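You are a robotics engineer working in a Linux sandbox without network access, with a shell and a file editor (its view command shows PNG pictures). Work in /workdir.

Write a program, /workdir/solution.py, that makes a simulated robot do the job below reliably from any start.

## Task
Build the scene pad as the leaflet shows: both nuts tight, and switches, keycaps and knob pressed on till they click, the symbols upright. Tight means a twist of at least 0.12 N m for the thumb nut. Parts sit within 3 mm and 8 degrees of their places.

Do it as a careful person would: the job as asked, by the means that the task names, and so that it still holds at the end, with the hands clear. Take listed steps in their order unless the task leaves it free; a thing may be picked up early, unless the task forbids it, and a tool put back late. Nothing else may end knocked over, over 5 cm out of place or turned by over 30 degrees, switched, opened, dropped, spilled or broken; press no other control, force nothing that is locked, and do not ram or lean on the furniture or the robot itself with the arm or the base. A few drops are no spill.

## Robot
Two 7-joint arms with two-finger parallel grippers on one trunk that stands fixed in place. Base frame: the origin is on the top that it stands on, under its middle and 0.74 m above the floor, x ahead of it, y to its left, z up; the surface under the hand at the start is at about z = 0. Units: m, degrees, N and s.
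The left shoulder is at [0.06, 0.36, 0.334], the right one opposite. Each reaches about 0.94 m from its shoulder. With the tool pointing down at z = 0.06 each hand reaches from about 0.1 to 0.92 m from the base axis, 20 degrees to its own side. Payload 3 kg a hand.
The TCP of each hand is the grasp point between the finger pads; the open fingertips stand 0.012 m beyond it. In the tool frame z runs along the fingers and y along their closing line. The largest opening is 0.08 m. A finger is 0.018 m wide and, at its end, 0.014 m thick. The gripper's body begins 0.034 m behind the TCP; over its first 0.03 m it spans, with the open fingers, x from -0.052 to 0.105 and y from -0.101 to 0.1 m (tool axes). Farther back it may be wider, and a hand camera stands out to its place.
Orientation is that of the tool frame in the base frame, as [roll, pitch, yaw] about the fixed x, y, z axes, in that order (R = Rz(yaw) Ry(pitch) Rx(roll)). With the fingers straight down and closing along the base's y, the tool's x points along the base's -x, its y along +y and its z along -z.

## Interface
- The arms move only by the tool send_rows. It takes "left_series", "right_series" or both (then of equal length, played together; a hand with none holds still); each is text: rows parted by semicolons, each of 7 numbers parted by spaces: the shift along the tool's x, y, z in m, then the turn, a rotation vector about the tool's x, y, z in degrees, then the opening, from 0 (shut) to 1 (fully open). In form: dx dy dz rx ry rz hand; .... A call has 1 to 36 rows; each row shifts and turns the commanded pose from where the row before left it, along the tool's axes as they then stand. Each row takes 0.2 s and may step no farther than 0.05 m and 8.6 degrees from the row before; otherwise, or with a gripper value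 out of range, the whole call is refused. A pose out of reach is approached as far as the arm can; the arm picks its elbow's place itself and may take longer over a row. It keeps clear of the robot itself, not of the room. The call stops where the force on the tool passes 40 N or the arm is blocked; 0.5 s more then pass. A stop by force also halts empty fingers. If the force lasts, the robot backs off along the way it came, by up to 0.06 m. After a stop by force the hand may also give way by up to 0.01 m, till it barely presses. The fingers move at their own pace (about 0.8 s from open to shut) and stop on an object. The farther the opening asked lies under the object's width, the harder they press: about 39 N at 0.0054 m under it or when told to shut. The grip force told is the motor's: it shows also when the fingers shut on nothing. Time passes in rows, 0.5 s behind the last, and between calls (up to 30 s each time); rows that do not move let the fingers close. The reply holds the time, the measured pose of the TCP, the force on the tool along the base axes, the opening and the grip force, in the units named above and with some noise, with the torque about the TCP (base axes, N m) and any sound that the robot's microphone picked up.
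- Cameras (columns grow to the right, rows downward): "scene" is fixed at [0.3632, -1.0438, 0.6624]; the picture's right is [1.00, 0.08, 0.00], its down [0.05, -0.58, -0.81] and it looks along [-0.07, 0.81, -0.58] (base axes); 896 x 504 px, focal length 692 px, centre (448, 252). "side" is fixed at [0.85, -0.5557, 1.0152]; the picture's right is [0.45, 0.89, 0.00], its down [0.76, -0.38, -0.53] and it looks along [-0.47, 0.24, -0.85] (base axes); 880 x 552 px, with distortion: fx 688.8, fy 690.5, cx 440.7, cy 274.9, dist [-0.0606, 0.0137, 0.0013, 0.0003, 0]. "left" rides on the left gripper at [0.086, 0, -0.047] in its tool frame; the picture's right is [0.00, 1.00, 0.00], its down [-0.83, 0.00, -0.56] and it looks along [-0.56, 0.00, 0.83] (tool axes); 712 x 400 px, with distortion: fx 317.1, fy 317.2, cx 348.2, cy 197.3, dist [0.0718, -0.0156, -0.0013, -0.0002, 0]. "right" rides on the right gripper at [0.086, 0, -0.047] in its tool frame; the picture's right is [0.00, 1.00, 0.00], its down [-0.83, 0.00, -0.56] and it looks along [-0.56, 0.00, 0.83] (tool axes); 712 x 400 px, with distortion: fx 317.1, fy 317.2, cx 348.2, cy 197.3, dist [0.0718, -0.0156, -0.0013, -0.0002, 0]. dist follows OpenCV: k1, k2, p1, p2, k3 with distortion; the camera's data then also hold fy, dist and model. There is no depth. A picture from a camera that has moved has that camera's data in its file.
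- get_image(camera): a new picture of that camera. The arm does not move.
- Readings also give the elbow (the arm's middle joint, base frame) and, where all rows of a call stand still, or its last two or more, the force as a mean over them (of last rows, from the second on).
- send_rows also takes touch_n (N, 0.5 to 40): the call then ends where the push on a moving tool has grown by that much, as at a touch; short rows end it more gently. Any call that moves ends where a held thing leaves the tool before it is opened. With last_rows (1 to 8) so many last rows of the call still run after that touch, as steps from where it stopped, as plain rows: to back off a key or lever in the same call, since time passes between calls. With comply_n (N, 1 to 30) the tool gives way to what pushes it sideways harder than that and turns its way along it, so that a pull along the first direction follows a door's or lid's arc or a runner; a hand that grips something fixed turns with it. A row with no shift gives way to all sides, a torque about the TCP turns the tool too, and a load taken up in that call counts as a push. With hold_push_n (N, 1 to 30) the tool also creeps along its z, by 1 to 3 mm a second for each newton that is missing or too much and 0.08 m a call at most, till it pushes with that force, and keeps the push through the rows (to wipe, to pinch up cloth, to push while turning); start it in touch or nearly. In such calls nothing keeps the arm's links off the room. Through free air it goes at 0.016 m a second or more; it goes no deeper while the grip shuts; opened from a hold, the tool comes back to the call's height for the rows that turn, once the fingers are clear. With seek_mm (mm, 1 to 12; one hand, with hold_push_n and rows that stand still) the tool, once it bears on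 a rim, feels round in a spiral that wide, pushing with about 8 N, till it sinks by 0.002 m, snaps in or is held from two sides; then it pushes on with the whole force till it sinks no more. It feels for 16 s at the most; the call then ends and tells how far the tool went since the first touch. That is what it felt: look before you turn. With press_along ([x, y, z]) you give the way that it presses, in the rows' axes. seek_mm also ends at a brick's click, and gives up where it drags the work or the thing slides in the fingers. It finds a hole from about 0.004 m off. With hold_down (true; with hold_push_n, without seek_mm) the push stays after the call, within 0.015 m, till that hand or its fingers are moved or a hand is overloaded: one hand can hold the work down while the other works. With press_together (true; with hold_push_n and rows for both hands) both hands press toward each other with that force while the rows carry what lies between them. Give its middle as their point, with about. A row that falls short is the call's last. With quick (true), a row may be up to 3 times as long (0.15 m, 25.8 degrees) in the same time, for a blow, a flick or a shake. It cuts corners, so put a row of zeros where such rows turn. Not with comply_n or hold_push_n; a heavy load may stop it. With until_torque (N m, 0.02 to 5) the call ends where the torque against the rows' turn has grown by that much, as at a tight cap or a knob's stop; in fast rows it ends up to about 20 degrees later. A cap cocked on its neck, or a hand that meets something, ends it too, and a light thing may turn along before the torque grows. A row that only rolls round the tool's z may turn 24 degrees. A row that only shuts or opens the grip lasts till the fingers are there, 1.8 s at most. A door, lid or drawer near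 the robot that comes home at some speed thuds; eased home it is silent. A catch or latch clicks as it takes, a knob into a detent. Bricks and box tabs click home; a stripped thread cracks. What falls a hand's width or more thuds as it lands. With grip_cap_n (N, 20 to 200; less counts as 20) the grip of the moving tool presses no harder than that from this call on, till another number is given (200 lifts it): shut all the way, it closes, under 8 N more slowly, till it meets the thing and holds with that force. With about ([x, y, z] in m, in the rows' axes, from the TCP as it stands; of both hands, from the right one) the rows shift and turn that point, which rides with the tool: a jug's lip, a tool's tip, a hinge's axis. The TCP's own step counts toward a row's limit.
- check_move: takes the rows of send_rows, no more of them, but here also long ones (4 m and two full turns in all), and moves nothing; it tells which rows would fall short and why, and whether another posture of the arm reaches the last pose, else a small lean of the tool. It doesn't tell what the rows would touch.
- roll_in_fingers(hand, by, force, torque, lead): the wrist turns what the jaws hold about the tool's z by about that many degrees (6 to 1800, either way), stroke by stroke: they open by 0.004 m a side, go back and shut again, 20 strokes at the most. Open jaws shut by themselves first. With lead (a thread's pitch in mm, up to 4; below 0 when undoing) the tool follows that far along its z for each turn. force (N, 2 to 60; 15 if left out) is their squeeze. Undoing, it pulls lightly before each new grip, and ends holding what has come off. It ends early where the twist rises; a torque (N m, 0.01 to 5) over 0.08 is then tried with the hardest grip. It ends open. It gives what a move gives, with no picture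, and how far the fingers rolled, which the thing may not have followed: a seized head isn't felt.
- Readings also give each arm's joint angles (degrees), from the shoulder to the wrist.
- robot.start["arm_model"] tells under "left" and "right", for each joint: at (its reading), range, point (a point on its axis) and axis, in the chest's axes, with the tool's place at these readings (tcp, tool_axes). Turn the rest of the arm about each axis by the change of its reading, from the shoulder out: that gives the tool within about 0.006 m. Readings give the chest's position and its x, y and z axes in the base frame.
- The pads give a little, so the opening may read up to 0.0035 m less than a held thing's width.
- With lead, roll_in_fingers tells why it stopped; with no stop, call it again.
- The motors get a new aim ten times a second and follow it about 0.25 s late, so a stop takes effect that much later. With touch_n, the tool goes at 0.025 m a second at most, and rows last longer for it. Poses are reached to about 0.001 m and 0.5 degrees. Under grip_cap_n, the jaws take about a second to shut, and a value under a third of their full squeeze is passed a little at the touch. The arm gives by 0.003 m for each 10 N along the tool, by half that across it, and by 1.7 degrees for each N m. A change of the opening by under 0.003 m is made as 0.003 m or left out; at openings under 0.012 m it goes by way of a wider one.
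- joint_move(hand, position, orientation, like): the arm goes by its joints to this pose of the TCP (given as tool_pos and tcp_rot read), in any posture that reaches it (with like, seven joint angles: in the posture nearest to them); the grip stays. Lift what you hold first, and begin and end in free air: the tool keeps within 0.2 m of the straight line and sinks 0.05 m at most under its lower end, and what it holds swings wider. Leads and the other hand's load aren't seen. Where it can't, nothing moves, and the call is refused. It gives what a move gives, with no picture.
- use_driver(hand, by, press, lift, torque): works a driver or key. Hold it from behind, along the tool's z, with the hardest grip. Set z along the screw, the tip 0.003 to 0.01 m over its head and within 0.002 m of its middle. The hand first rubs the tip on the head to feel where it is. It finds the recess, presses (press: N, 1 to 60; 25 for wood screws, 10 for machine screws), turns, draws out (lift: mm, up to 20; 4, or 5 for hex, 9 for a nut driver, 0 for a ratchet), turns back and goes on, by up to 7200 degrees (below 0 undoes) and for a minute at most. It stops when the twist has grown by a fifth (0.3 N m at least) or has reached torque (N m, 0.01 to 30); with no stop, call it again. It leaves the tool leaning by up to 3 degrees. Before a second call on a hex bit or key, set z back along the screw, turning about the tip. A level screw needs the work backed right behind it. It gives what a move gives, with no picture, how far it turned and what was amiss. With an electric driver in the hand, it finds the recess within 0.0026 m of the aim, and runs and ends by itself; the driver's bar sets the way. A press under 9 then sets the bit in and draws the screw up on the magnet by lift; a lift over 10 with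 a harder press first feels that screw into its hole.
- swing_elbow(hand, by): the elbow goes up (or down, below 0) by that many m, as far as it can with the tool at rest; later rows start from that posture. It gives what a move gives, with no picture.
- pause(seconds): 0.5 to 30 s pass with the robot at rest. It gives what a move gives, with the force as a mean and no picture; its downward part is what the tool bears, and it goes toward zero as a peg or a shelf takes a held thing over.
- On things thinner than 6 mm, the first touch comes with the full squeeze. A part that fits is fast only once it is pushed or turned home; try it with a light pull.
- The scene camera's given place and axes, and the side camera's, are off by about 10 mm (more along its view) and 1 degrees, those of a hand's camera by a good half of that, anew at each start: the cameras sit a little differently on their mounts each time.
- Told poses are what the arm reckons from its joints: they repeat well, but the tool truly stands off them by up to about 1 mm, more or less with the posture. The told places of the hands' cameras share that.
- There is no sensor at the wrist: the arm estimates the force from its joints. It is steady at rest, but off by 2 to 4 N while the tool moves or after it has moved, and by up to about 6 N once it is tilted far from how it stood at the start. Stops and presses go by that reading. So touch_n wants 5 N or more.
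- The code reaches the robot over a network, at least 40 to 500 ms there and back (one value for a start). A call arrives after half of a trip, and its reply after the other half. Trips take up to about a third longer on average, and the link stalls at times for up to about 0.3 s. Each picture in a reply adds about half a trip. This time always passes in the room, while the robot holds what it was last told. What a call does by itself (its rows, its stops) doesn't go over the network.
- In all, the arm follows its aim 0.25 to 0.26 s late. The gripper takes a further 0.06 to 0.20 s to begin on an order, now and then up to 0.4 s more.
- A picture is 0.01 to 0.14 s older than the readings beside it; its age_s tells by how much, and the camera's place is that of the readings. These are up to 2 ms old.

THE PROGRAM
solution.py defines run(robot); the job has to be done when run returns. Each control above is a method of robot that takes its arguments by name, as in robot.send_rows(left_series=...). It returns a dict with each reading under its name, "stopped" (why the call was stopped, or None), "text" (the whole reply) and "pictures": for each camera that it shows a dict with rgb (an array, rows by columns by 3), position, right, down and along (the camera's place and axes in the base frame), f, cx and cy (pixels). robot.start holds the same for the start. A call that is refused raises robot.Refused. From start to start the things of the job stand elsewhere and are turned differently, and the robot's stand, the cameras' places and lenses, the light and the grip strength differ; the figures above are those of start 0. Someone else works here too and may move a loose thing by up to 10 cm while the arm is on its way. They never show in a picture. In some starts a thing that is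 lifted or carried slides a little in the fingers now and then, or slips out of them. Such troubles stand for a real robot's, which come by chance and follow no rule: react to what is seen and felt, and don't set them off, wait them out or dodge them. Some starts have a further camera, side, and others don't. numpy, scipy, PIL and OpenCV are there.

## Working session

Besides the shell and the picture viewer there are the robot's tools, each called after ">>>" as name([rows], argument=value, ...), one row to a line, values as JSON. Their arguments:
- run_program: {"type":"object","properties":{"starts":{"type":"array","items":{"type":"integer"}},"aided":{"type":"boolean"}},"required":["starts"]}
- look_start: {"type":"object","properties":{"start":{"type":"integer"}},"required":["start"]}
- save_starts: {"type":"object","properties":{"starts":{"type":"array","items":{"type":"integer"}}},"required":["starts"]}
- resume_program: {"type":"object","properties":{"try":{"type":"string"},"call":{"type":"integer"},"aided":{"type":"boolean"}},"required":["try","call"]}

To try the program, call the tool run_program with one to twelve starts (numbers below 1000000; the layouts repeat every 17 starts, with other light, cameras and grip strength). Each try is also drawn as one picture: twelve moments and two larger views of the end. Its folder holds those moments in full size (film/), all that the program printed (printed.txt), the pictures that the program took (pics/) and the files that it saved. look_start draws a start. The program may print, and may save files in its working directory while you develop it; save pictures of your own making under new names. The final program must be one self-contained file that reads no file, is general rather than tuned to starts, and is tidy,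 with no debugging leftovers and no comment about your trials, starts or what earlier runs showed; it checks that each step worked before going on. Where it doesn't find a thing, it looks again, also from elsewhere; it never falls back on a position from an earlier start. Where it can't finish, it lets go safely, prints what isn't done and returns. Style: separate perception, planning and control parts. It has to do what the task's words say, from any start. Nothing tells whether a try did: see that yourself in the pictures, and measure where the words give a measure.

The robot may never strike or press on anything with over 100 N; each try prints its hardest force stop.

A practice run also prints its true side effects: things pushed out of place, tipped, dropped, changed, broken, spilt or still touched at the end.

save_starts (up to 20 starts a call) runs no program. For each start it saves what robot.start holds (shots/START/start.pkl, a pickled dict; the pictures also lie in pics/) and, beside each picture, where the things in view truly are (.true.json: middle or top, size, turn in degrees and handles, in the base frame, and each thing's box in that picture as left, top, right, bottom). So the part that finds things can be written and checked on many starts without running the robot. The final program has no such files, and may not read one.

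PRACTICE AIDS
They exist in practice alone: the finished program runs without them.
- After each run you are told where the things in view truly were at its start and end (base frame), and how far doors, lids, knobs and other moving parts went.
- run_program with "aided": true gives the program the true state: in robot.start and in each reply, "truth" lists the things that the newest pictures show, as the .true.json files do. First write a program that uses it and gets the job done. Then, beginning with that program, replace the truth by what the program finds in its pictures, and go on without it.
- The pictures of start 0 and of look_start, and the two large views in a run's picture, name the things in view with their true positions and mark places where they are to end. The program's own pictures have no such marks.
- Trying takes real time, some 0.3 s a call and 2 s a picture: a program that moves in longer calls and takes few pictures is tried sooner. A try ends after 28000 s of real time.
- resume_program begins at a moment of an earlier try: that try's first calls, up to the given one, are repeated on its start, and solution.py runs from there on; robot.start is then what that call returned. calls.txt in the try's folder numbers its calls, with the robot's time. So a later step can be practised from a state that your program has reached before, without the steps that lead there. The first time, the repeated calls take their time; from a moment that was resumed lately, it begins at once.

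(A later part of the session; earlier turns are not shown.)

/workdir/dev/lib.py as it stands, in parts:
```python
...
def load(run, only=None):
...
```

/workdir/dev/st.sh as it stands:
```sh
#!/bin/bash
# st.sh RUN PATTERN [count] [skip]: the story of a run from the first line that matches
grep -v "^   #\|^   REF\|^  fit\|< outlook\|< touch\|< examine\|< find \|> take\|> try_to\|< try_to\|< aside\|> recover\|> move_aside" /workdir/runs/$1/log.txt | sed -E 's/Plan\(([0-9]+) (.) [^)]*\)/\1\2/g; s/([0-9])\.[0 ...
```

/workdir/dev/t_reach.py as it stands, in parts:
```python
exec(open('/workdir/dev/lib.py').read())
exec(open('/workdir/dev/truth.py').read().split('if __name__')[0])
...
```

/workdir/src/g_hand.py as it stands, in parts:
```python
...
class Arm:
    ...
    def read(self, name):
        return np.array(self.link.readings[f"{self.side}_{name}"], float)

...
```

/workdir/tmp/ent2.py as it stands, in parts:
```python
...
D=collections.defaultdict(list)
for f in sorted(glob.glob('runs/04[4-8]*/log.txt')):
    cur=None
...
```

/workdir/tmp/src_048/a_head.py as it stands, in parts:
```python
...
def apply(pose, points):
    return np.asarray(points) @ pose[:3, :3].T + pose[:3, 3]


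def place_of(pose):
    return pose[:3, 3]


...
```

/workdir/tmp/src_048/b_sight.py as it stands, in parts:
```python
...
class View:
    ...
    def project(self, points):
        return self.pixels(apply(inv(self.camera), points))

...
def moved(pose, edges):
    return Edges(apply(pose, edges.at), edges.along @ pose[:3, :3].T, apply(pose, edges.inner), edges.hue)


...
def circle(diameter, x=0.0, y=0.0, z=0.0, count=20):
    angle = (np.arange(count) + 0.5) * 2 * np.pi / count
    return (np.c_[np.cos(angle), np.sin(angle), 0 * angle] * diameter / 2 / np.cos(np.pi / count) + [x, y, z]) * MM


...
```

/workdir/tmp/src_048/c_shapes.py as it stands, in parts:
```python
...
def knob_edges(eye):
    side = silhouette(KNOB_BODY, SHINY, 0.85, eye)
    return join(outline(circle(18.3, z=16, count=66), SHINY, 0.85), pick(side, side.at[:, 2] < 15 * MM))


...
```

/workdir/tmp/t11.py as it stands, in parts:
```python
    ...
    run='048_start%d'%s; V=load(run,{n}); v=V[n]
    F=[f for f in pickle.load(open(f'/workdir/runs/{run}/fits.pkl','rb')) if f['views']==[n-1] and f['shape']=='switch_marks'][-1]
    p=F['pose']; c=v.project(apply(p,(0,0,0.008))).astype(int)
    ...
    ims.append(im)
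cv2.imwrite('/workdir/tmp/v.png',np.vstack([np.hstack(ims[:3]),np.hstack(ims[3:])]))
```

>>> run_program(starts=[44,40,43,52,53,37,12,46,31,38,49,26], aided=true)

```text
start 44: the program ran to its end; ended at 574 s after 378 calls; force stops 0; side effects: none; picture: runs/051_start44/film.png
truly, at the start (base frame, m): scene pad board middle [0.194, 0.253, 0.016], turned 168.0 degrees; switch plate middle [0.323, 0.208, 0.015], turned -116.0 degrees; thumb nut middle [0.332, 0.069, 0.006], turned 174.0 degrees; thumb nut middle [0.027, -0.161, 0.006], turned -148.0 degrees; key switch middle [0.071, -0.169, 0.008], turned 129.0 degrees; key switch middle [0.131, -0.271, 0.008], turned -152.0 degrees; key switch middle [0.348, -0.305, 0.008], turned 162.0 degrees; key switch middle [0.048, 0.073, 0.008], turned -149.0 degrees; key switch middle [0.362, -0.37, 0.008], turned 118.0 degrees; key switch middle [0.4, 0.072, 0.008], turned -132.0 degrees; record keycap middle [0.211, -0.198, 0.005], turned -107.0 degrees; play keycap middle [0.117, 0.054, 0.005], turned 167.0 degrees; pause keycap middle [0.238, -0.371, 0.005], turned 57.0 degrees; stop keycap middle [0.131, -0.022, 0.005], turned 87.0 degrees; plus keycap middle [0.179, -0.148, 0.005], turned 171.0 degrees; minus keycap middle [0.169, -0.216, 0.005], turned 39.0 degrees
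truly, at the end (base frame, m): scene pad board middle [0.225, 0.0, 0.024], turned -90.0 degrees; switch plate middle [0.225, -0.001, 0.018], turned -90.0 degrees; thumb nut middle [0.332, 0.069, 0.006], turned 174.0 degrees; thumb nut middle [0.027, -0.161, 0.006], turned -148.0 degrees; key switch middle [0.071, -0.169, 0.008], turned 129.0 degrees; key switch middle [0.131, -0.271, 0.008], turned -152.0 degrees; key switch middle [0.348, -0.305, 0.008], turned 162.0 degrees; key switch middle [0.048, 0.073, 0.008], turned -149.0 degrees; key switch middle [0.362, -0.37, 0.008], turned 118.0 degrees; record keycap middle [0.211, -0.198, 0.005], turned -107.0 degrees; play keycap middle [0.117, 0.054, 0.005], turned 167.0 degrees; pause keycap middle [0.238, -0.371, 0.005], turned 57.0 degrees; stop keycap middle [0.208, 0.041, 0.033], turned 90.0 degrees; plus keycap middle [0.179, -0.148, 0.005], turned 171.0 degrees; minus keycap middle [0.169, -0.216, 0.005], turned 39.0 degrees; volume knob middle [0.225, -0.038, 0.035], turned 93.0 degrees
Setback: the stop slipped out of the fingers.
built 567
The scene pad is built.

start 40: the program ran to its end; ended at 597 s after 335 calls; force stops 0; side effects: none; picture: runs/051_start40/film.png
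truly, at the start (base frame, m): scene pad board middle [0.13, -0.166, 0.012], turned -98.0 degrees; switch plate middle [0.322, 0.006, 0.015], turned -92.0 degrees; thumb nut middle [0.347, -0.54, 0.006], turned -35.0 degrees; thumb nut middle [0.403, 0.05, 0.006], turned -98.0 degrees; key switch middle [0.094, -0.468, 0.008], turned 42.0 degrees; key switch middle [0.376, -0.432, 0.008], turned -113.0 degrees; key switch middle [0.306, -0.518, 0.008], turned -14.0 degrees; key switch middle [0.203, -0.414, 0.008], turned -42.0 degrees; key switch middle [0.402, -0.535, 0.008], turned -12.0 degrees; key switch middle [0.456, -0.507, 0.008], turned 111.0 degrees; record keycap middle [0.24, -0.543, 0.005], turned -154.0 degrees; play keycap middle [0.158, -0.588, 0.005], turned -101.0 degrees; pause keycap middle [0.331, -0.408, 0.005], turned 27.0 degrees; stop keycap middle [0.205, -0.148, 0.005], turned -59.0 degrees; plus keycap middle [0.186, -0.295, 0.005], turned 105.0 degrees; minus keycap middle [0.272, -0.418, 0.005], turned 103.0 degrees
truly, at the end (base frame, m): scene pad board middle [0.275, -0.25, 0.024], turned -90.0 degrees; switch plate middle [0.276, -0.25, 0.018], turned -90.0 degrees; thumb nut middle [0.347, -0.54, 0.006], turned -35.0 degrees; thumb nut middle [0.403, 0.05, 0.006], turned -98.0 degrees; key switch middle [0.094, -0.468, 0.008], turned 42.0 degrees; key switch middle [0.376, -0.432, 0.008], turned -113.0 degrees; key switch middle [0.306, -0.518, 0.008], turned -14.0 degrees; key switch middle [0.258, -0.208, 0.023], turned -90.0 degrees; key switch middle [0.402, -0.535, 0.008], turned -12.0 degrees; key switch middle [0.456, -0.507, 0.008], turned 111.0 degrees; record keycap middle [0.24, -0.543, 0.005], turned -154.0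 degrees; play keycap middle [0.158, -0.588, 0.005], turned -101.0 degrees; pause keycap middle [0.331, -0.408, 0.005], turned 27.0 degrees; stop keycap middle [0.258, -0.208, 0.033], turned -90.0 degrees; plus keycap middle [0.186, -0.295, 0.005], turned 105.0 degrees; minus keycap middle [0.272, -0.418, 0.005], turned 103.0 degrees
built 591
The scene pad is built.

start 43: the program ran to its end; ended at 644 s after 312 calls; force stops 0; side effects: none; picture: runs/051_start43/film.png
truly, at the start (base frame, m): scene pad board middle [0.07, 0.146, 0.012], turned 97.0 degrees; switch plate middle [0.363, 0.225, 0.015], turned -72.0 degrees; thumb nut middle [0.255, -0.164, 0.006], turned -44.0 degrees; thumb nut middle [0.165, -0.189, 0.006], turned -163.0 degrees; key switch middle [0.057, -0.205, 0.008], turned -146.0 degrees; key switch middle [0.301, -0.175, 0.008], turned 133.0 degrees; key switch middle [0.371, -0.141, 0.008], turned 27.0 degrees; key switch middle [0.131, -0.264, 0.008], turned -165.0 degrees; key switch middle [0.373, -0.102, 0.008], turned -18.0 degrees; record keycap middle [0.113, -0.041, 0.005], turned -157.0 degrees; play keycap middle [0.399, -0.204, 0.005], turned -105.0 degrees; pause keycap middle [0.268, -0.24, 0.005], turned -145.0 degrees; stop keycap middle [0.143, -0.001, 0.005], turned 0.0 degrees; plus keycap middle [0.087, -0.082, 0.005], turned 142.0 degrees; minus keycap middle [0.251, -0.401, 0.005], turned 71.0 degrees; volume knob middle [0.154, -0.074, 0.008], turned 25.0 degrees
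truly, at the end (base frame, m): scene pad board middle [0.225, 0.0, 0.024], turned -90.0 degrees; switch plate middle [0.225, -0.001, 0.018], turned -89.0 degrees; thumb nut middle [0.255, -0.164, 0.006], turned -44.0 degrees; thumb nut middle [0.165, -0.189, 0.006], turned -163.0 degrees; key switch middle [0.057, -0.205, 0.008], turned -146.0 degrees; key switch middle [0.301, -0.175, 0.008], turned 133.0 degrees; key switch middle [0.371, -0.141, 0.008], turned 27.0 degrees; key switch middle [0.131, -0.264, 0.008], turned -165.0 degrees; key switch middle [0.373, -0.102, 0.008], turned -18.0 degrees; record keycap middle [0.113, -0.041, 0.005], turned -157.0 degrees; play keycap middle [0.399, -0.204, 0.005], turned -105.0 degrees; pause keycap middle [0.268, -0.24, 0.005], turned -145.0 degrees; stop keycap middle [0.207, 0.041, 0.033], turned -89.0 degrees; plus keycap middle [0.087, -0.082, 0.005], turned 142.0 degrees; minus keycap middle [0.251, -0.401, 0.005], turned 71.0 degrees; volume knob middle [0.154, -0.074, 0.008], turned 25.0 degrees
Setback: the board isn't where it was.
Setback: the board isn't where it was.
TIME LIMIT

start 52: the program ran to its end; ended at 562 s after 410 calls; force stops 0; side effects: none; picture: runs/051_start52/film.png
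truly, at the start (base frame, m): scene pad board middle [0.281, 0.378, 0.012], turned 52.0 degrees; switch plate middle [0.5, 0.301, 0.015], turned -134.0 degrees; thumb nut middle [0.325, 0.075, 0.006], turned -156.0 degrees; thumb nut middle [0.174, 0.118, 0.006], turned 171.0 degrees; key switch middle [0.375, 0.085, 0.008], turned 2.0 degrees; key switch middle [0.269, -0.013, 0.008], turned 82.0 degrees; key switch middle [0.112, 0.059, 0.008], turned -19.0 degrees; key switch middle [0.374, -0.107, 0.008], turned -153.0 degrees; key switch middle [0.213, -0.16, 0.008], turned -15.0 degrees; key switch middle [0.201, 0.23, 0.008], turned -178.0 degrees; record keycap middle [0.385, 0.286, 0.005], turned -98.0 degrees; play keycap middle [0.172, -0.02, 0.005], turned -25.0 degrees; pause keycap middle [0.144, -0.055, 0.005], turned -37.0 degrees; stop keycap middle [0.209, -0.055, 0.005], turned 101.0 degrees; plus keycap middle [0.398, 0.187, 0.005], turned 166.0 degrees; minus keycap middle [0.198, 0.303, 0.005], turned -107.0 degrees
truly, at the end (base frame, m): scene pad board middle [0.301, 0.195, 0.024], turned -135.0 degrees; switch plate middle [0.3, 0.194, 0.018], turned -135.0 degrees; thumb nut middle [0.325, 0.075, 0.006], turned -156.0 degrees; thumb nut middle [0.174, 0.118, 0.006], turned 171.0 degrees; key switch middle [0.375, 0.085, 0.008], turned 2.0 degrees; key switch middle [0.269, -0.013, 0.008], turned 82.0 degrees; key switch middle [0.112, 0.059, 0.008], turned -19.0 degrees; key switch middle [0.374, -0.107, 0.008], turned -153.0 degrees; key switch middle [0.213, -0.16, 0.008], turned -15.0 degrees; key switch middle [0.317, 0.237, 0.023], turned -135.0 degrees; record keycap middle [0.385, 0.286, 0.005], turned -98.0 degrees; play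 keycap middle [0.172, -0.02, 0.005], turned -25.0 degrees; pause keycap middle [0.144, -0.055, 0.005], turned -37.0 degrees; stop keycap middle [0.317, 0.237, 0.033], turned 45.0 degrees; plus keycap middle [0.398, 0.187, 0.005], turned 166.0 degrees; minus keycap middle [0.198, 0.303, 0.005], turned -107.0 degrees
built 556
The scene pad is built.

start 53: the program ran to its end; ended at 627 s after 355 calls; force stops 0; side effects: none; picture: runs/051_start53/film.png
truly, at the start (base frame, m): scene pad board middle [0.162, 0.097, 0.012], turned 126.0 degrees; switch plate middle [0.396, 0.053, 0.015], turned -97.0 degrees; thumb nut middle [0.361, -0.128, 0.006], turned 57.0 degrees; thumb nut middle [0.152, -0.181, 0.006], turned 160.0 degrees; key switch middle [0.055, -0.121, 0.008], turned 6.0 degrees; key switch middle [0.21, -0.261, 0.008], turned -79.0 degrees; key switch middle [0.423, -0.143, 0.008], turned -106.0 degrees; key switch middle [0.195, -0.162, 0.008], turned -18.0 degrees; key switch middle [0.266, -0.37, 0.008], turned -110.0 degrees; key switch middle [0.204, -0.198, 0.008], turned -80.0 degrees; record keycap middle [0.153, -0.262, 0.005], turned 172.0 degrees; play keycap middle [0.324, -0.429, 0.005], turned 5.0 degrees; pause keycap middle [0.101, -0.117, 0.005], turned -40.0 degrees; stop keycap middle [0.409, -0.196, 0.005], turned -161.0 degrees; plus keycap middle [0.225, -0.484, 0.005], turned -136.0 degrees; minus keycap middle [0.333, -0.319, 0.005], turned 127.0 degrees
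truly, at the end (base frame, m): scene pad board middle [0.275, -0.15, 0.024], turned -90.0 degrees; switch plate middle [0.275, -0.15, 0.018], turned -90.0 degrees; thumb nut middle [0.361, -0.128, 0.006], turned 57.0 degrees; thumb nut middle [0.152, -0.181, 0.006], turned 160.0 degrees; key switch middle [0.055, -0.121, 0.008], turned 6.0 degrees; key switch middle [0.21, -0.261, 0.008], turned -79.0 degrees; key switch middle [0.423, -0.143, 0.008], turned -106.0 degrees; key switch middle [0.257, -0.108, 0.023], turned 0.0 degrees; key switch middle [0.266, -0.37, 0.008], turned -110.0 degrees; key switch middle [0.204, -0.198, 0.008], turned -80.0 degrees; record keycap middle [0.153, -0.262, 0.005], turned 172.0 degrees; play keycap middle [0.324, -0.429, 0.005], turned 5.0 degrees; pause keycap middle [0.101, -0.117, 0.005], turned -40.0 degrees; stop keycap middle [0.257, -0.108, 0.033], turned 90.0 degrees; plus keycap middle [0.225, -0.484, 0.005], turned -136.0 degrees; minus keycap middle [0.333, -0.319, 0.005], turned 127.0 degrees
built 620
The scene pad is built.

start 37: the program ran to its end; ended at 389 s after 276 calls; force stops 0; side effects: none; picture: runs/051_start37/film.png
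truly, at the start (base frame, m): scene pad board middle [0.197, 0.06, 0.012], turned -17.0 degrees; switch plate middle [0.345, 0.14, 0.015], turned -101.0 degrees; thumb nut middle [0.247, -0.239, 0.006], turned 48.0 degrees; thumb nut middle [0.075, -0.045, 0.006], turned -155.0 degrees; key switch middle [0.317, -0.126, 0.008], turned 77.0 degrees; key switch middle [0.312, -0.197, 0.008], turned -67.0 degrees; key switch middle [0.404, -0.082, 0.008], turned 78.0 degrees; key switch middle [0.113, -0.141, 0.008], turned -113.0 degrees; key switch middle [0.047, -0.145, 0.008], turned 69.0 degrees; play keycap middle [0.307, -0.019, 0.005], turned 54.0 degrees; pause keycap middle [0.092, -0.19, 0.005], turned 51.0 degrees; stop keycap middle [0.358, -0.013, 0.005], turned -138.0 degrees; plus keycap middle [0.373, -0.213, 0.005], turned 123.0 degrees; minus keycap middle [0.33, -0.33, 0.005], turned 24.0 degrees; volume knob middle [0.073, -0.094, 0.008], turned 84.0 degrees; leaflet middle [0.558, -0.137, 0.133], turned -88.0 degrees
truly, at the end (base frame, m): scene pad board middle [0.225, -0.099, 0.024], turned -90.0 degrees; switch plate middle [0.225, -0.099, 0.018], turned -90.0 degrees; thumb nut middle [0.247, -0.239, 0.006], turned 48.0 degrees; thumb nut middle [0.075, -0.045, 0.006], turned -155.0 degrees; key switch middle [0.312, -0.197, 0.008], turned -67.0 degrees; key switch middle [0.404, -0.082, 0.008], turned 78.0 degrees; key switch middle [0.15, -0.379, 0.008], turned -137.0 degrees; key switch middle [0.113, -0.141, 0.008], turned -113.0 degrees; key switch middle [0.047, -0.145, 0.008], turned 69.0 degrees; record keycap middle [0.245, -0.475, 0.005], turned -40.0 degrees; play keycap middle [0.307, -0.019, 0.005], turned 54.0 degrees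; pause keycap middle [0.092, -0.19, 0.005], turned 51.0 degrees; stop keycap middle [0.207, -0.057, 0.033], turned 180.0 degrees; plus keycap middle [0.373, -0.213, 0.005], turned 123.0 degrees; minus keycap middle [0.33, -0.33, 0.005], turned 24.0 degrees; volume knob middle [0.225, -0.137, 0.035], turned -125.0 degrees
built 356
Trying another way, as the fingers missed the switch.
Giving up: lump moved [185.06 -377.01 0.00 | 0.00 0.00 0.00].
The scene pad is built.

start 12: the program ran to its end; ended at 551 s after 349 calls; force stops 0; side effects: none; picture: runs/051_start12/film.png
truly, at the start (base frame, m): scene pad board middle [0.066, 0.212, 0.012], turned -153.0 degrees; switch plate middle [0.286, 0.228, 0.015], turned -88.0 degrees; thumb nut middle [0.259, -0.267, 0.006], turned 157.0 degrees; thumb nut middle [0.204, -0.306, 0.006], turned 109.0 degrees; key switch middle [0.083, -0.083, 0.008], turned 100.0 degrees; key switch middle [0.123, -0.062, 0.008], turned -73.0 degrees; key switch middle [0.065, 0.052, 0.008], turned 24.0 degrees; key switch middle [0.322, -0.198, 0.008], turned -61.0 degrees; key switch middle [0.253, -0.178, 0.008], turned -29.0 degrees; key switch middle [0.038, -0.199, 0.008], turned -11.0 degrees; record keycap middle [0.267, -0.224, 0.005], turned -87.0 degrees; play keycap middle [0.321, -0.041, 0.005], turned 93.0 degrees; pause keycap middle [0.247, -0.36, 0.005], turned -7.0 degrees; stop keycap middle [0.267, -0.131, 0.005], turned 14.0 degrees; plus keycap middle [0.361, -0.229, 0.005], turned 42.0 degrees; minus keycap middle [0.313, -0.321, 0.005], turned -115.0 degrees
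truly, at the end (base frame, m): scene pad board middle [0.222, 0.0, 0.024], turned -90.0 degrees; switch plate middle [0.221, 0.0, 0.018], turned -90.0 degrees; thumb nut middle [0.259, -0.267, 0.006], turned 157.0 degrees; thumb nut middle [0.204, -0.306, 0.006], turned 109.0 degrees; key switch middle [0.083, -0.083, 0.008], turned 100.0 degrees; key switch middle [0.204, 0.042, 0.023], turned 0.0 degrees; key switch middle [0.065, 0.052, 0.008], turned 24.0 degrees; key switch middle [0.322, -0.198, 0.008], turned -61.0 degrees; key switch middle [0.253, -0.178, 0.008], turned -29.0 degrees; key switch middle [0.32, 0.035, 0.007], turned 89.0 degrees; record keycap middle [0.267, -0.224, 0.005], turned -87.0 degrees; play keycap middle [0.321, -0.041, 0.005], turned 93.0 degrees; pause keycap middle [0.247, -0.36, 0.005], turned -7.0 degrees; stop keycap middle [0.204, 0.042, 0.033], turned -1.0 degrees; plus keycap middle [0.361, -0.229, 0.005], turned 42.0 degrees; minus keycap middle [0.313, -0.321, 0.005], turned -115.0 degrees
built 477
Giving up: lump moved [41.59 -195.37 0.00 | 0.00 0.00 0.00].
The scene pad is built.

start 46: the program ran to its end; ended at 454 s after 315 calls; force stops 0; side effects: none; picture: runs/051_start46/film.png
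truly, at the start (base frame, m): scene pad board middle [0.066, 0.212, 0.012], turned -153.0 degrees; switch plate middle [0.286, 0.228, 0.015], turned -88.0 degrees; thumb nut middle [0.259, -0.267, 0.006], turned 157.0 degrees; thumb nut middle [0.204, -0.306, 0.006], turned 109.0 degrees; key switch middle [0.083, -0.083, 0.008], turned 100.0 degrees; key switch middle [0.123, -0.062, 0.008], turned -73.0 degrees; key switch middle [0.064, 0.052, 0.008], turned 24.0 degrees; key switch middle [0.322, -0.198, 0.008], turned -61.0 degrees; key switch middle [0.253, -0.178, 0.008], turned -29.0 degrees; key switch middle [0.038, -0.199, 0.008], turned -11.0 degrees; record keycap middle [0.267, -0.224, 0.005], turned -87.0 degrees; play keycap middle [0.321, -0.04, 0.005], turned 93.0 degrees; pause keycap middle [0.247, -0.36, 0.005], turned -7.0 degrees; stop keycap middle [0.267, -0.131, 0.005], turned 14.0 degrees; plus keycap middle [0.361, -0.229, 0.005], turned 42.0 degrees; minus keycap middle [0.313, -0.321, 0.005], turned -115.0 degrees
truly, at the end (base frame, m): scene pad board middle [0.225, -0.001, 0.024], turned -90.0 degrees; switch plate middle [0.225, -0.001, 0.018], turned -90.0 degrees; thumb nut middle [0.259, -0.267, 0.006], turned 157.0 degrees; thumb nut middle [0.204, -0.306, 0.006], turned 109.0 degrees; key switch middle [0.083, -0.083, 0.008], turned 100.0 degrees; key switch middle [0.207, 0.041, 0.023], turned 0.0 degrees; key switch middle [0.064, 0.052, 0.008], turned 24.0 degrees; key switch middle [0.322, -0.198, 0.008], turned -61.0 degrees; key switch middle [0.253, -0.178, 0.008], turned -29.0 degrees; key switch middle [0.038, -0.199, 0.008], turned -11.0 degrees; record keycap middle [0.267, -0.224, 0.005], turned -87.0 degrees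; play keycap middle [0.321, -0.04, 0.005], turned 93.0 degrees; pause keycap middle [0.247, -0.36, 0.005], turned -7.0 degrees; stop keycap middle [0.207, 0.041, 0.033], turned 0.0 degrees; plus keycap middle [0.361, -0.229, 0.005], turned 42.0 degrees; minus keycap middle [0.313, -0.321, 0.005], turned -115.0 degrees
built 427
Trying another way, as the right hand can't get at the switch this way.
Giving up: lump moved [42.00 -197.24 0.00 | 0.00 0.00 0.00].
The scene pad is built.

start 31: the program ran to its end; ended at 640 s after 379 calls; force stops 0; side effects: none; picture: runs/051_start31/film.png
truly, at the start (base frame, m): scene pad board middle [0.184, 0.051, 0.022], turned -121.0 degrees; switch plate middle [0.31, 0.058, 0.015], turned -85.0 degrees; thumb nut middle [0.391, 0.002, 0.006], turned -133.0 degrees; key switch middle [0.351, -0.07, 0.008], turned -151.0 degrees; key switch middle [0.346, -0.329, 0.008], turned 44.0 degrees; key switch middle [0.178, -0.077, 0.008], turned -30.0 degrees; key switch middle [0.357, -0.381, 0.008], turned -143.0 degrees; record keycap middle [0.364, -0.134, 0.005], turned -80.0 degrees; play keycap middle [0.432, -0.392, 0.005], turned 91.0 degrees; pause keycap middle [0.345, -0.244, 0.005], turned -57.0 degrees; stop keycap middle [0.114, -0.255, 0.005], turned 84.0 degrees; plus keycap middle [0.354, -0.468, 0.005], turned 92.0 degrees; minus keycap middle [0.108, -0.168, 0.005], turned -69.0 degrees; volume knob middle [0.261, -0.461, 0.008], turned -26.0 degrees; leaflet middle [0.562, -0.169, 0.133], turned -92.0 degrees
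truly, at the end (base frame, m): scene pad board middle [0.275, -0.15, 0.024], turned -90.0 degrees; switch plate middle [0.276, -0.151, 0.018], turned -90.0 degrees; thumb nut middle [0.391, 0.002, 0.006], turned -133.0 degrees; key switch middle [0.258, -0.109, 0.023], turned -180.0 degrees; key switch middle [0.346, -0.329, 0.008], turned 44.0 degrees; key switch middle [0.178, -0.077, 0.008], turned -30.0 degrees; key switch middle [0.357, -0.381, 0.008], turned -143.0 degrees; record keycap middle [0.364, -0.134, 0.005], turned -80.0 degrees; play keycap middle [0.432, -0.392, 0.005], turned 91.0 degrees; pause keycap middle [0.345, -0.244, 0.005], turned -57.0 degrees; stop keycap middle [0.258, -0.109, 0.033], turned 0.0 degrees; plus keycap middle [0.354, -0.468, 0.005], turned 92.0 degrees; minus keycap middle [0.108, -0.168, 0.005], turned -69.0 degrees; volume knob middle [0.371, -0.071, 0.008], turned -116.0 degrees; scene pad base middle [0.275, -0.15, 0.017], turned -90.0 degrees; parts rest middle [0.264, 0.054, 0.006], turned -85.0 degrees
Trying another way, as the left hand can't get at the stop this way.
Setback: the stop slipped out of the fingers.
TIME LIMIT

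start 38: the program ran to its end; ended at 508 s after 329 calls; force stops 0; side effects: none; picture: runs/051_start38/film.png
truly, at the start (base frame, m): scene pad board middle [0.292, 0.008, 0.022], turned -99.0 degrees; switch plate middle [0.382, -0.007, 0.015], turned -99.0 degrees; thumb nut middle [0.193, -0.426, 0.006], turned -6.0 degrees; thumb nut middle [0.431, -0.505, 0.006], turned 161.0 degrees; key switch middle [0.347, -0.313, 0.008], turned 127.0 degrees; key switch middle [0.32, -0.452, 0.008], turned 169.0 degrees; key switch middle [0.366, -0.275, 0.008], turned -6.0 degrees; key switch middle [0.292, -0.412, 0.008], turned 111.0 degrees; key switch middle [0.427, -0.449, 0.008], turned -61.0 degrees; key switch middle [0.122, -0.575, 0.008], turned -152.0 degrees; record keycap middle [0.239, -0.386, 0.005], turned -61.0 degrees; play keycap middle [0.377, -0.475, 0.005], turned -75.0 degrees; pause keycap middle [0.395, -0.167, 0.005], turned -96.0 degrees; stop keycap middle [0.369, -0.382, 0.005], turned -124.0 degrees; plus keycap middle [0.157, -0.202, 0.005], turned -101.0 degrees; minus keycap middle [0.293, -0.53, 0.005], turned 35.0 degrees
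truly, at the end (base frame, m): scene pad board middle [0.276, -0.249, 0.024], turned -90.0 degrees; switch plate middle [0.276, -0.249, 0.018], turned -90.0 degrees; thumb nut middle [0.193, -0.426, 0.006], turned -6.0 degrees; thumb nut middle [0.431, -0.505, 0.006], turned 161.0 degrees; key switch middle [0.258, -0.207, 0.023], turned 0.0 degrees; key switch middle [0.478, -0.031, 0.008], turned 178.0 degrees; key switch middle [0.366, -0.275, 0.008], turned -6.0 degrees; key switch middle [0.292, -0.412, 0.008], turned 111.0 degrees; key switch middle [0.427, -0.449, 0.008], turned -61.0 degrees; key switch middle [0.122, -0.575, 0.008], turned -152.0 degrees; record keycap middle [0.239, -0.386, 0.005], turned -61.0 degrees; play keycap middle [0.377, -0.475, 0.005], turned -75.0 degrees; pause keycap middle [0.395, -0.167, 0.005], turned -96.0 degrees; stop keycap middle [0.258, -0.207, 0.033], turned -90.0 degrees; plus keycap middle [0.157, -0.202, 0.005], turned -101.0 degrees; minus keycap middle [0.293, -0.53, 0.005], turned 35.0 degrees
built 456
Giving up: lump moved [325.45 -445.53 0.00 | 0.00 0.00 0.00].
The scene pad is built.

start 49: the program ran to its end; ended at 527 s after 354 calls; force stops 0; side effects: none; picture: runs/051_start49/film.png
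truly, at the start (base frame, m): scene pad board middle [0.316, 0.431, 0.017], turned -166.0 degrees; switch plate middle [0.458, 0.341, 0.015], turned -166.0 degrees; thumb nut middle [0.06, 0.235, 0.006], turned 98.0 degrees; thumb nut middle [0.129, 0.151, 0.006], turned -57.0 degrees; key switch middle [0.305, -0.093, 0.008], turned 131.0 degrees; key switch middle [0.082, 0.1, 0.008], turned -129.0 degrees; key switch middle [0.264, -0.118, 0.008], turned -96.0 degrees; key switch middle [0.18, 0.025, 0.008], turned -58.0 degrees; key switch middle [0.425, 0.193, 0.008], turned 131.0 degrees; key switch middle [0.224, 0.244, 0.008], turned 162.0 degrees; record keycap middle [0.146, -0.037, 0.005], turned 165.0 degrees; play keycap middle [0.02, 0.111, 0.005], turned 145.0 degrees; pause keycap middle [0.393, 0.125, 0.005], turned 86.0 degrees; stop keycap middle [0.231, 0.318, 0.005], turned -21.0 degrees; plus keycap middle [0.128, 0.081, 0.005], turned -15.0 degrees; minus keycap middle [0.097, 0.007, 0.005], turned -151.0 degrees
truly, at the end (base frame, m): scene pad board middle [0.301, 0.194, 0.024], turned -135.0 degrees; switch plate middle [0.3, 0.194, 0.018], turned -135.0 degrees; thumb nut middle [0.06, 0.235, 0.006], turned 98.0 degrees; thumb nut middle [0.129, 0.151, 0.006], turned -57.0 degrees; key switch middle [0.327, 0.081, 0.007], turned -45.0 degrees; key switch middle [0.082, 0.1, 0.008], turned -129.0 degrees; key switch middle [0.264, -0.118, 0.008], turned -96.0 degrees; key switch middle [0.18, 0.025, 0.008], turned -58.0 degrees; key switch middle [0.425, 0.193, 0.008], turned 131.0 degrees; key switch middle [0.317, 0.236, 0.023], turned 45.0 degrees; record keycap middle [0.146, -0.037, 0.005], turned 165.0 degrees; play keycap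 middle [0.02, 0.111, 0.005], turned 145.0 degrees; pause keycap middle [0.393, 0.125, 0.005], turned 86.0 degrees; stop keycap middle [0.317, 0.236, 0.033], turned -135.0 degrees; plus keycap middle [0.128, 0.081, 0.005], turned -15.0 degrees; minus keycap middle [0.097, 0.007, 0.005], turned -151.0 degrees
built 474
Giving up: lump moved [305.46 -89.31 0.00 | 0.00 0.00 0.00].
The scene pad is built.

start 26: the program ran to its end; ended at 636 s after 395 calls; force stops 0; side effects: none; picture: runs/051_start26/film.png
truly, at the start (base frame, m): scene pad board middle [0.07, 0.146, 0.012], turned 97.0 degrees; switch plate middle [0.363, 0.225, 0.015], turned -72.0 degrees; thumb nut middle [0.256, -0.164, 0.006], turned -44.0 degrees; thumb nut middle [0.165, -0.189, 0.006], turned -163.0 degrees; key switch middle [0.057, -0.205, 0.008], turned -146.0 degrees; key switch middle [0.301, -0.175, 0.008], turned 133.0 degrees; key switch middle [0.371, -0.14, 0.008], turned 27.0 degrees; key switch middle [0.131, -0.264, 0.008], turned -165.0 degrees; key switch middle [0.373, -0.102, 0.008], turned -18.0 degrees; key switch middle [0.368, 0.063, 0.008], turned 97.0 degrees; record keycap middle [0.114, -0.041, 0.005], turned -157.0 degrees; play keycap middle [0.399, -0.204, 0.005], turned -105.0 degrees; pause keycap middle [0.268, -0.24, 0.005], turned -145.0 degrees; stop keycap middle [0.143, -0.001, 0.005], turned 0.0 degrees; plus keycap middle [0.087, -0.082, 0.005], turned 142.0 degrees; minus keycap middle [0.251, -0.401, 0.005], turned 71.0 degrees
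truly, at the end (base frame, m): scene pad board middle [0.226, -0.001, 0.024], turned -90.0 degrees; switch plate middle [0.225, 0.0, 0.018], turned -90.0 degrees; thumb nut middle [0.256, -0.164, 0.006], turned -44.0 degrees; thumb nut middle [0.165, -0.189, 0.006], turned -163.0 degrees; key switch middle [0.057, -0.205, 0.008], turned -146.0 degrees; key switch middle [0.208, 0.042, 0.023], turned 90.0 degrees; key switch middle [0.371, -0.14, 0.008], turned 27.0 degrees; key switch middle [0.131, -0.264, 0.008], turned -165.0 degrees; key switch middle [0.373, -0.102, 0.008], turned -18.0 degrees; key switch middle [0.368, 0.063, 0.008], turned 97.0 degrees; record keycap middle [0.114, -0.041, 0.005], turned -157.0 degrees; play keycap middle [0.399, -0.204, 0.005], turned -105.0 degrees; pause keycap middle [0.268, -0.24, 0.005], turned -145.0 degrees; stop keycap middle [0.208, 0.042, 0.033], turned 90.0 degrees; plus keycap middle [0.087, -0.082, 0.005], turned 142.0 degrees; minus keycap middle [0.251, -0.401, 0.005], turned 71.0 degrees
Setback: the board isn't where it was.
Setback: the board slipped out of the fingers.
built 629
The scene pad is built.
```

```bash
cd /workdir; sed -i "s#runs/04\[4-8\]\*#runs/051*#" tmp/ent2.py; python tmp/ent2.py; grep -h "ENTERED" runs/051*/log.txt | grep -v "board\|plate" | sort -k2,3 | cut -c10-110 | grep knob; for s in 43 26; do echo == $s; grep -v "^   #\|outlook\|< aside" runs/051_start$s/log.txt | grep -B8 "SETBACK.*board isn't where" | grep "discover\|fit locate\|SETBACK\|> take" | sed -E 's/Plan\(([0-9]+) (.) /\1\2/; s/([0-9])\.[0-9]{2}( |\])/\1\2/g' | cut -c1-150; done; grep -B12 "fingers missed" runs/051_start37/log.txt | sed -E 's/ q \[[^]]*\]//' | cut -c1-170 | tail -14
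```

```text
board 12 tries [12] end-first [-0.15 -0.1 ] [0.35 0.36] end-last [-0.15 -0.1 ]
plate 12 tries [12] end-first [-0.3  -0.07] [0.38 0.35] end-last [-0.3  -0.07]
switch 12 tries [12] end-first [-0.33  0.11] [0.33 0.38] end-last [-0.33  0.11]
cap 12 tries [12] end-first [-0.34  0.12] [0.26 0.29] end-last [-0.34  0.12]
knob 10 tries [7 1 0 0 0 0 2] end-first [-0.68  0.14] [0.83 0.44] end-last [-0.43  0.07]
   multi: [[7.0, -2.6, 0.8], [2.0, 0.5, 0.0], [7.0, -1.8, 0.8]]
 knob left 53 over 5.51 table 0.36 seat-held in tool [ 1.22 -0.72  5.06] pad z 0.86
 knob left 58 over 6.05 table -0.03 seat-held in tool [ 1.18 -0.2   5.61] pad z 0.66
 knob left 62 over 1.07 table 0.51 seat-held in tool [0.93 0.24 0.89] pad z 0.75
 knob left 63 over 1.39 table -0.38 seat-held in tool [ 1.35 -0.45  0.77] pad z 0.36
 knob left 64 over 1.35 table -0.29 seat-held in tool [ 1.41 -0.3   0.69] pad z 0.45
 knob left 72 over 0.67 table 0.50 seat-held in tool [0.45 0.36 0.81] pad z 0.39
 knob left 78 over 1.12 table -0.04 seat-held in tool [ 2.47 -0.6   0.41] pad z 0.69
 knob right 60 over 1.43 table 0.11 seat-held in tool [1.09 0.44 1.4 ] pad z 0.14
 knob right 64 over 1.25 table 0.39 seat-held in tool [1.53 0.03 1.29] pad z 0.30
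 knob right 75 over 0.86 table 0.08 seat-held in tool [ 2.59 -0.4   0.88] pad z 0.12
== 43
> take (board, [69 147 1 | 2 0 96], 50r[35 0 16 | 180 12 180])) 
  fit locate board_edges [17] [69 141 -1 | 2 1 99] 0.04/90 moved [-5 1 -2 | 0 1 2]
! SETBACK in take the board isn't where it was
> take (board, [81 148 19 | 56 4 -80], 96r[38 10 17 | -180 -55 -90])) 
  fit locate board_edges [19] [88 159 6 | 83 0 -77] 0.34/130 moved [-9 -5 -14 | 26 0 5]
! SETBACK in take the board isn't where it was
== 26
> take (board, [69 145 2 | 2 0 97], 49r[38 0 15 | 180 0 180])) 
  fit locate board_edges [17] [69 146 1 | 3 0 96] 0.88/95 moved [0 -0 -1 | 1 -0 -0]
  fit locate board_edges [18] [74 146 2 | 3 -0 93] 0.05/81 moved [-0 -4 1 | -0 -1 -3]
! SETBACK in take the board isn't where it was
   #264 368.7 r 5 rows  [215.7, -378.2, 34.5] [-179.9, -50.0, 179.8]  F [5.1, 0.1, 2.2] Mz -0.12 gap 36.9 
   #265 picture 55
   #266 369.8 r 2 rows  [212.1, -378.6, 34.4] [-179.9, -50.0, 179.8]  F [1.6, -1.2, 3.2] Mz -0.11 gap 36.9 
   #267 371.4 r 5 rows  [209.8, -377.4, 31.6] [-179.9, -50.0, -179.7]  F [2.1, -1.1, 2.9] Mz -0.15 gap 36.9 
   #268 375.6 r 18 rows {'touch_n': 5} [193.7, -376.9, 18.4] [-179.9, -50.0, -179.7]  F [2.6, 1.3, 2.1] Mz 0.10 gap 36.9 
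< touch False 0.0s
   #269 377.4 r 8 rows {'touch_n': 5} [193.5, -377.2, 14.8] [-179.9, -50.0, -179.7]  F [3.5, 0.0, 2.0] Mz -0.04 gap 36.9 stopped in row 6 (right hand): the force on the t
   #270 378.5 r 5 rows {'touch_n': 5} [193.5, -377.2, 14.8] [-179.9, -50.0, -179.7]  F [3.5, -0.5, 2.1] Mz -0.08 gap 36.9 stopped in row 3 (right hand): the force on the 
< touch True 0.0s
   #271 379.4 r 2 rows  [193.5, -377.3, 15.8] [-179.9, -50.0, -179.7]  F [3.0, -0.6, 1.3] Mz -0.08 gap 36.9 
   #272 381.0 r 1 rows {'grip_cap_n': 40} [193.5, -377.3, 15.7] [-179.9, -50.0, -179.7]  F [2.8, -0.7, 1.6] Mz 0.02 gap 0.0 
   #273 382.2 r 1 rows {'grip_cap_n': 40} [193.5, -377.3, 15.7] [-179.9, -50.0, -179.7]  F [2.8, -0.7, 1.5] Mz 0.02 gap 38.0 
! SETBACK in take the fingers missed the switch
```

```bash
cd /workdir; grep "ENTERED knob" runs/051*/log.txt | cut -c10-110; cat > tmp/t13.py <<'E'
exec(open('/workdir/dev/lib.py').read())
import re
ims=[]
for f in sorted(glob.glob('runs/051*/log.txt'))+['runs/047_start12/log.txt','runs/048_start52/log.txt']:
    t=open(f).read(); m=re.search(r'ENTERED knob \w+ (\d+) over (\S+) .*tool \[(.*)\] pad',t)
    if not m: continue
    run=f.split('/')[1]; n=int(m[1]); v=load(run,{n})[n]
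    F=[f for f in pickle.load(open(f'/workdir/runs/{run}/fits.pkl','rb')) if f['views']==[n] and f['who']=='faint']
    b=max(F[1:],key=lambda f:f['support']); p=(b if b['support']>F[0]['support']+0.15 else F[0])['pose']
    c=v.project(apply(v.tool,(0,0,0.008))).astype(int)
    im=v.rgb.astype(np.uint8)[...,::-1].copy(); k=3; im=np.clip(im*(120/im[200:,300:400].mean()),0,255).astype(np.uint8)
    x0,y0=np.clip(c-55,0,[712-110,400-110]); im=cv2.resize(im[y0:y0+110,x0:x0+110],None,fx=k,fy=k,interpolation=cv2.INTER_CUBIC)
    e=moved(p,knob_edges(place_of(inv(p)@v.camera)))
    for q in v.project(e.at)[::3]: cv2.circle(im,tuple(((q-(x0,y0)+0.5)*k).astype(int)),1,(0,255,0),-1)
    cv2.putText(im,run[4:]+' '+m[3][:11],(3,14),0,0.5,(0,255,255),1); cv2.putText(im,str(np.round(place_of(inv(v.tool)@p)*1e3,1)),(3,32),0,0.5,(0,255,255),1)
    ims.append(im)
cv2.imwrite('/workdir/tmp/v.png',np.vstack([np.hstack(ims[i:i+4]) for i in (0,4,8)]))
E
python tmp/t13.py
```

```text
start12/log.txt:  ENTERED knob left 63 over 1.39 table -0.38 seat-held in tool [ 1.35 -0.45  0.77] pa
start26/log.txt:  ENTERED knob left 78 over 1.12 table -0.04 seat-held in tool [ 2.47 -0.6   0.41] pa
start37/log.txt:  ENTERED knob left 53 over 5.51 table 0.36 seat-held in tool [ 1.22 -0.72  5.06] pad
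start38/log.txt:  ENTERED knob left 58 over 6.05 table -0.03 seat-held in tool [ 1.18 -0.2   5.61] pa
start40/log.txt:  ENTERED knob left 62 over 1.07 table 0.51 seat-held in tool [0.93 0.24 0.89] pad z 
start44/log.txt:  ENTERED knob left 72 over 0.67 table 0.50 seat-held in tool [0.45 0.36 0.81] pad z 
start46/log.txt:  ENTERED knob right 60 over 1.43 table 0.11 seat-held in tool [1.09 0.44 1.4 ] pad z
start49/log.txt:  ENTERED knob right 64 over 1.25 table 0.39 seat-held in tool [1.53 0.03 1.29] pad z
start52/log.txt:  ENTERED knob right 75 over 0.86 table 0.08 seat-held in tool [ 2.59 -0.4   0.88] pa
start53/log.txt:  ENTERED knob left 64 over 1.35 table -0.29 seat-held in tool [ 1.41 -0.3   0.69] pa
```

View /workdir/tmp/v.png

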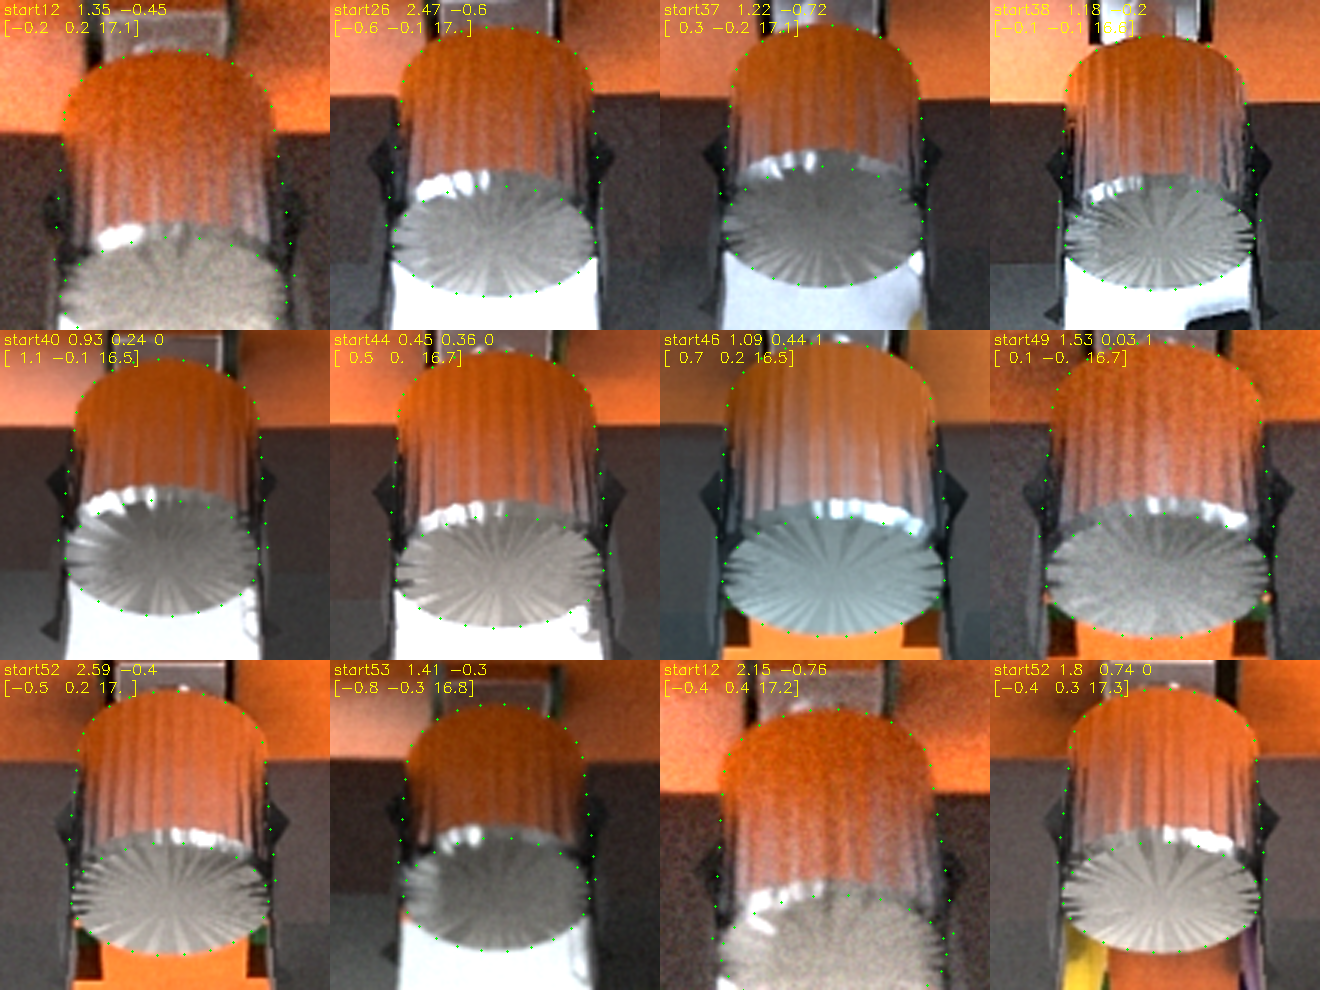

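```bash
cd /workdir; bash dev/st.sh 051_start43 "> mount (board" 24; grep -h "discover board\|discover plate" runs/04[4-9]*/log.txt runs/051*/log.txt | sed -E 's/.*\[(\S+) (\S+) (\S+) \| (\S+) (\S+) (\S+)\] (\S+)\/(\S+) from.*/\3 \4 \5 \7 \8/' | awk '($4<0.7 || $2>12 || $2<-12 || $3>12 || $3<-12)' | tr '\n' ';'
```

```text
> mount (board) 
> find (board) 
> examine (board, [73 143 8 | 96]) 
  d board 16 [69 147 1 | 2 0 96] 0.88/129
< to_seat ()
< to_seat (40r, 45l, 51l ..4)
< to_seat (43r, 49l, 49l ..4)
< out_of_corner (50r, 53r, 55r ..8)
! SETBACK in take the board isn't where it was
> mount (board) 
> find (board) 
> examine (board, [75 147 8 | 96]) 
  d board 18 [81 148 19 | 56 4 -80] 0.45/126
< to_seat ()
< to_seat (41l, 51l, 125r ..4)
< out_of_corner (96r, 104r)
! SETBACK in take the board isn't where it was
> mount (board) 
> find (board) 
> examine (board, [116 95 8 | 102]) 
  d board 20 [110 97 1 | 4 -0 102] 0.88/130
< to_seat (34r, 38r, 126l ..4)
> insert (board, [0 0 14 | 0]) 
  ENTERED board right 26 over 0 table -0 seat-held in tool [-0 -0  0] pad z -0.22
8.00 0.00 0.00 0.00 130;13.82 3.33 -0.07 0.47 130;1.34 -4.97 -1.39 0.38 130;14.72 59.04 -1.21 0.48 126;9.49 20.35 0.33 0.74 130;24.33 24.05 -5.98 0.99 166;6.34 12.99 -0.03 0.91 130;11.82 21.07 0.65 0.97 154;11.89 21.10 0.63 0.96 154;11.19 21.21 0.53 0.98 166;11.02 21.16 0.50 0.98 166;11.00 21.11 0.52 0.96 166;11.02 21.12 0.52 0.98 166;10.98 21.14 0.49 0.98 166;10.98 21.16 0.52 0.98 166;11.08 21.17 0.54 0.96 166;23.08 28.39 -0.18 0.92 130;10.18 18.00 0.17 0.89 130;3.91 11.21 -0.32 0.69 166;10.02 20.31 0.01 0.79 130;9.80 -13.38 2.14 0.85 130;9.30 -12.97 1.86 0.93 130;22.37 20.12 -8.67 0.90 166;9.46 -17.25 0.36 0.98 153;9.30 -17.20 0.44 0.99 154;9.00 -15.73 0.06 0.89 158;8.96 -15.88 0.04 0.92 158;9.27 -15.65 -0.01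 0.89 158;9.09 -15.87 0.02 0.92 158;8.97 -15.65 0.01 0.88 158;8.89 -16.99 -0.01 0.99 158;9.39 -17.19 0.47 0.99 154;9.46 -17.30 0.44 0.99 154;9.04 -15.62 0.05 0.89 158;9.02 -15.97 -0.02 0.91 158;8.87 -16.07 -0.04 0.92 158;8.95 -15.82 -0.02 0.88 158;9.05 -16.05 -0.00 0.92 158;8.87 -15.76 -0.04 0.87 158;9.18 -15.88 -0.01 0.91 158;8.98 -16.00 0.03 0.94 158;8.95 -15.77 -0.06 0.87 158;8.95 -15.72 -0.02 0.91 158;8.83 -16.03 0.00 0.89 158;8.91 -15.95 -0.08 0.91 158;8.96 -15.88 0.04 0.88 158;9.01 -15.82 -0.09 0.88 158;8.91 -16.02 -0.08 0.92 158;9.05 -16.01 0.00 0.94 158;9.17 -15.87 0.04 0.92 158;9.16 -15.99 0.05 0.90 158;9.02 -15.68 0.06 0.89 158;9.01 -15.89 0.06 0.91 158;9.07 -15.72 -0.08 0.88 158;8.96 -15.95 -0.06 0.89 158;8.96 -15.83 0.08 0.93 158;9.31 -15.82 0.01 0.91 158;0.96 2.15 -0.05 0.66 130;1.98 4.74 0.49 0.62 130;9.75 18.91 0.71 0.82 130;8.73 -8.61 -7.25 0.58 130;16.87 12.70 7.48 0.65 130;16.04 2.07 5.73 0.54 130;17.15 1.70 5.95 0.51 130;17.51 1.17 5.95 0.52 130;16.48 1.70 5.81 0.51 130;16.94 -3.14 -5.90 0.53 130;17.42 -1.23 -3.35 0.02 129;19.22 56.81 4.48 0.45 126;5.65 12.89 0.00 0.94 130;1.92 4.72 0.25 0.61 129;
```

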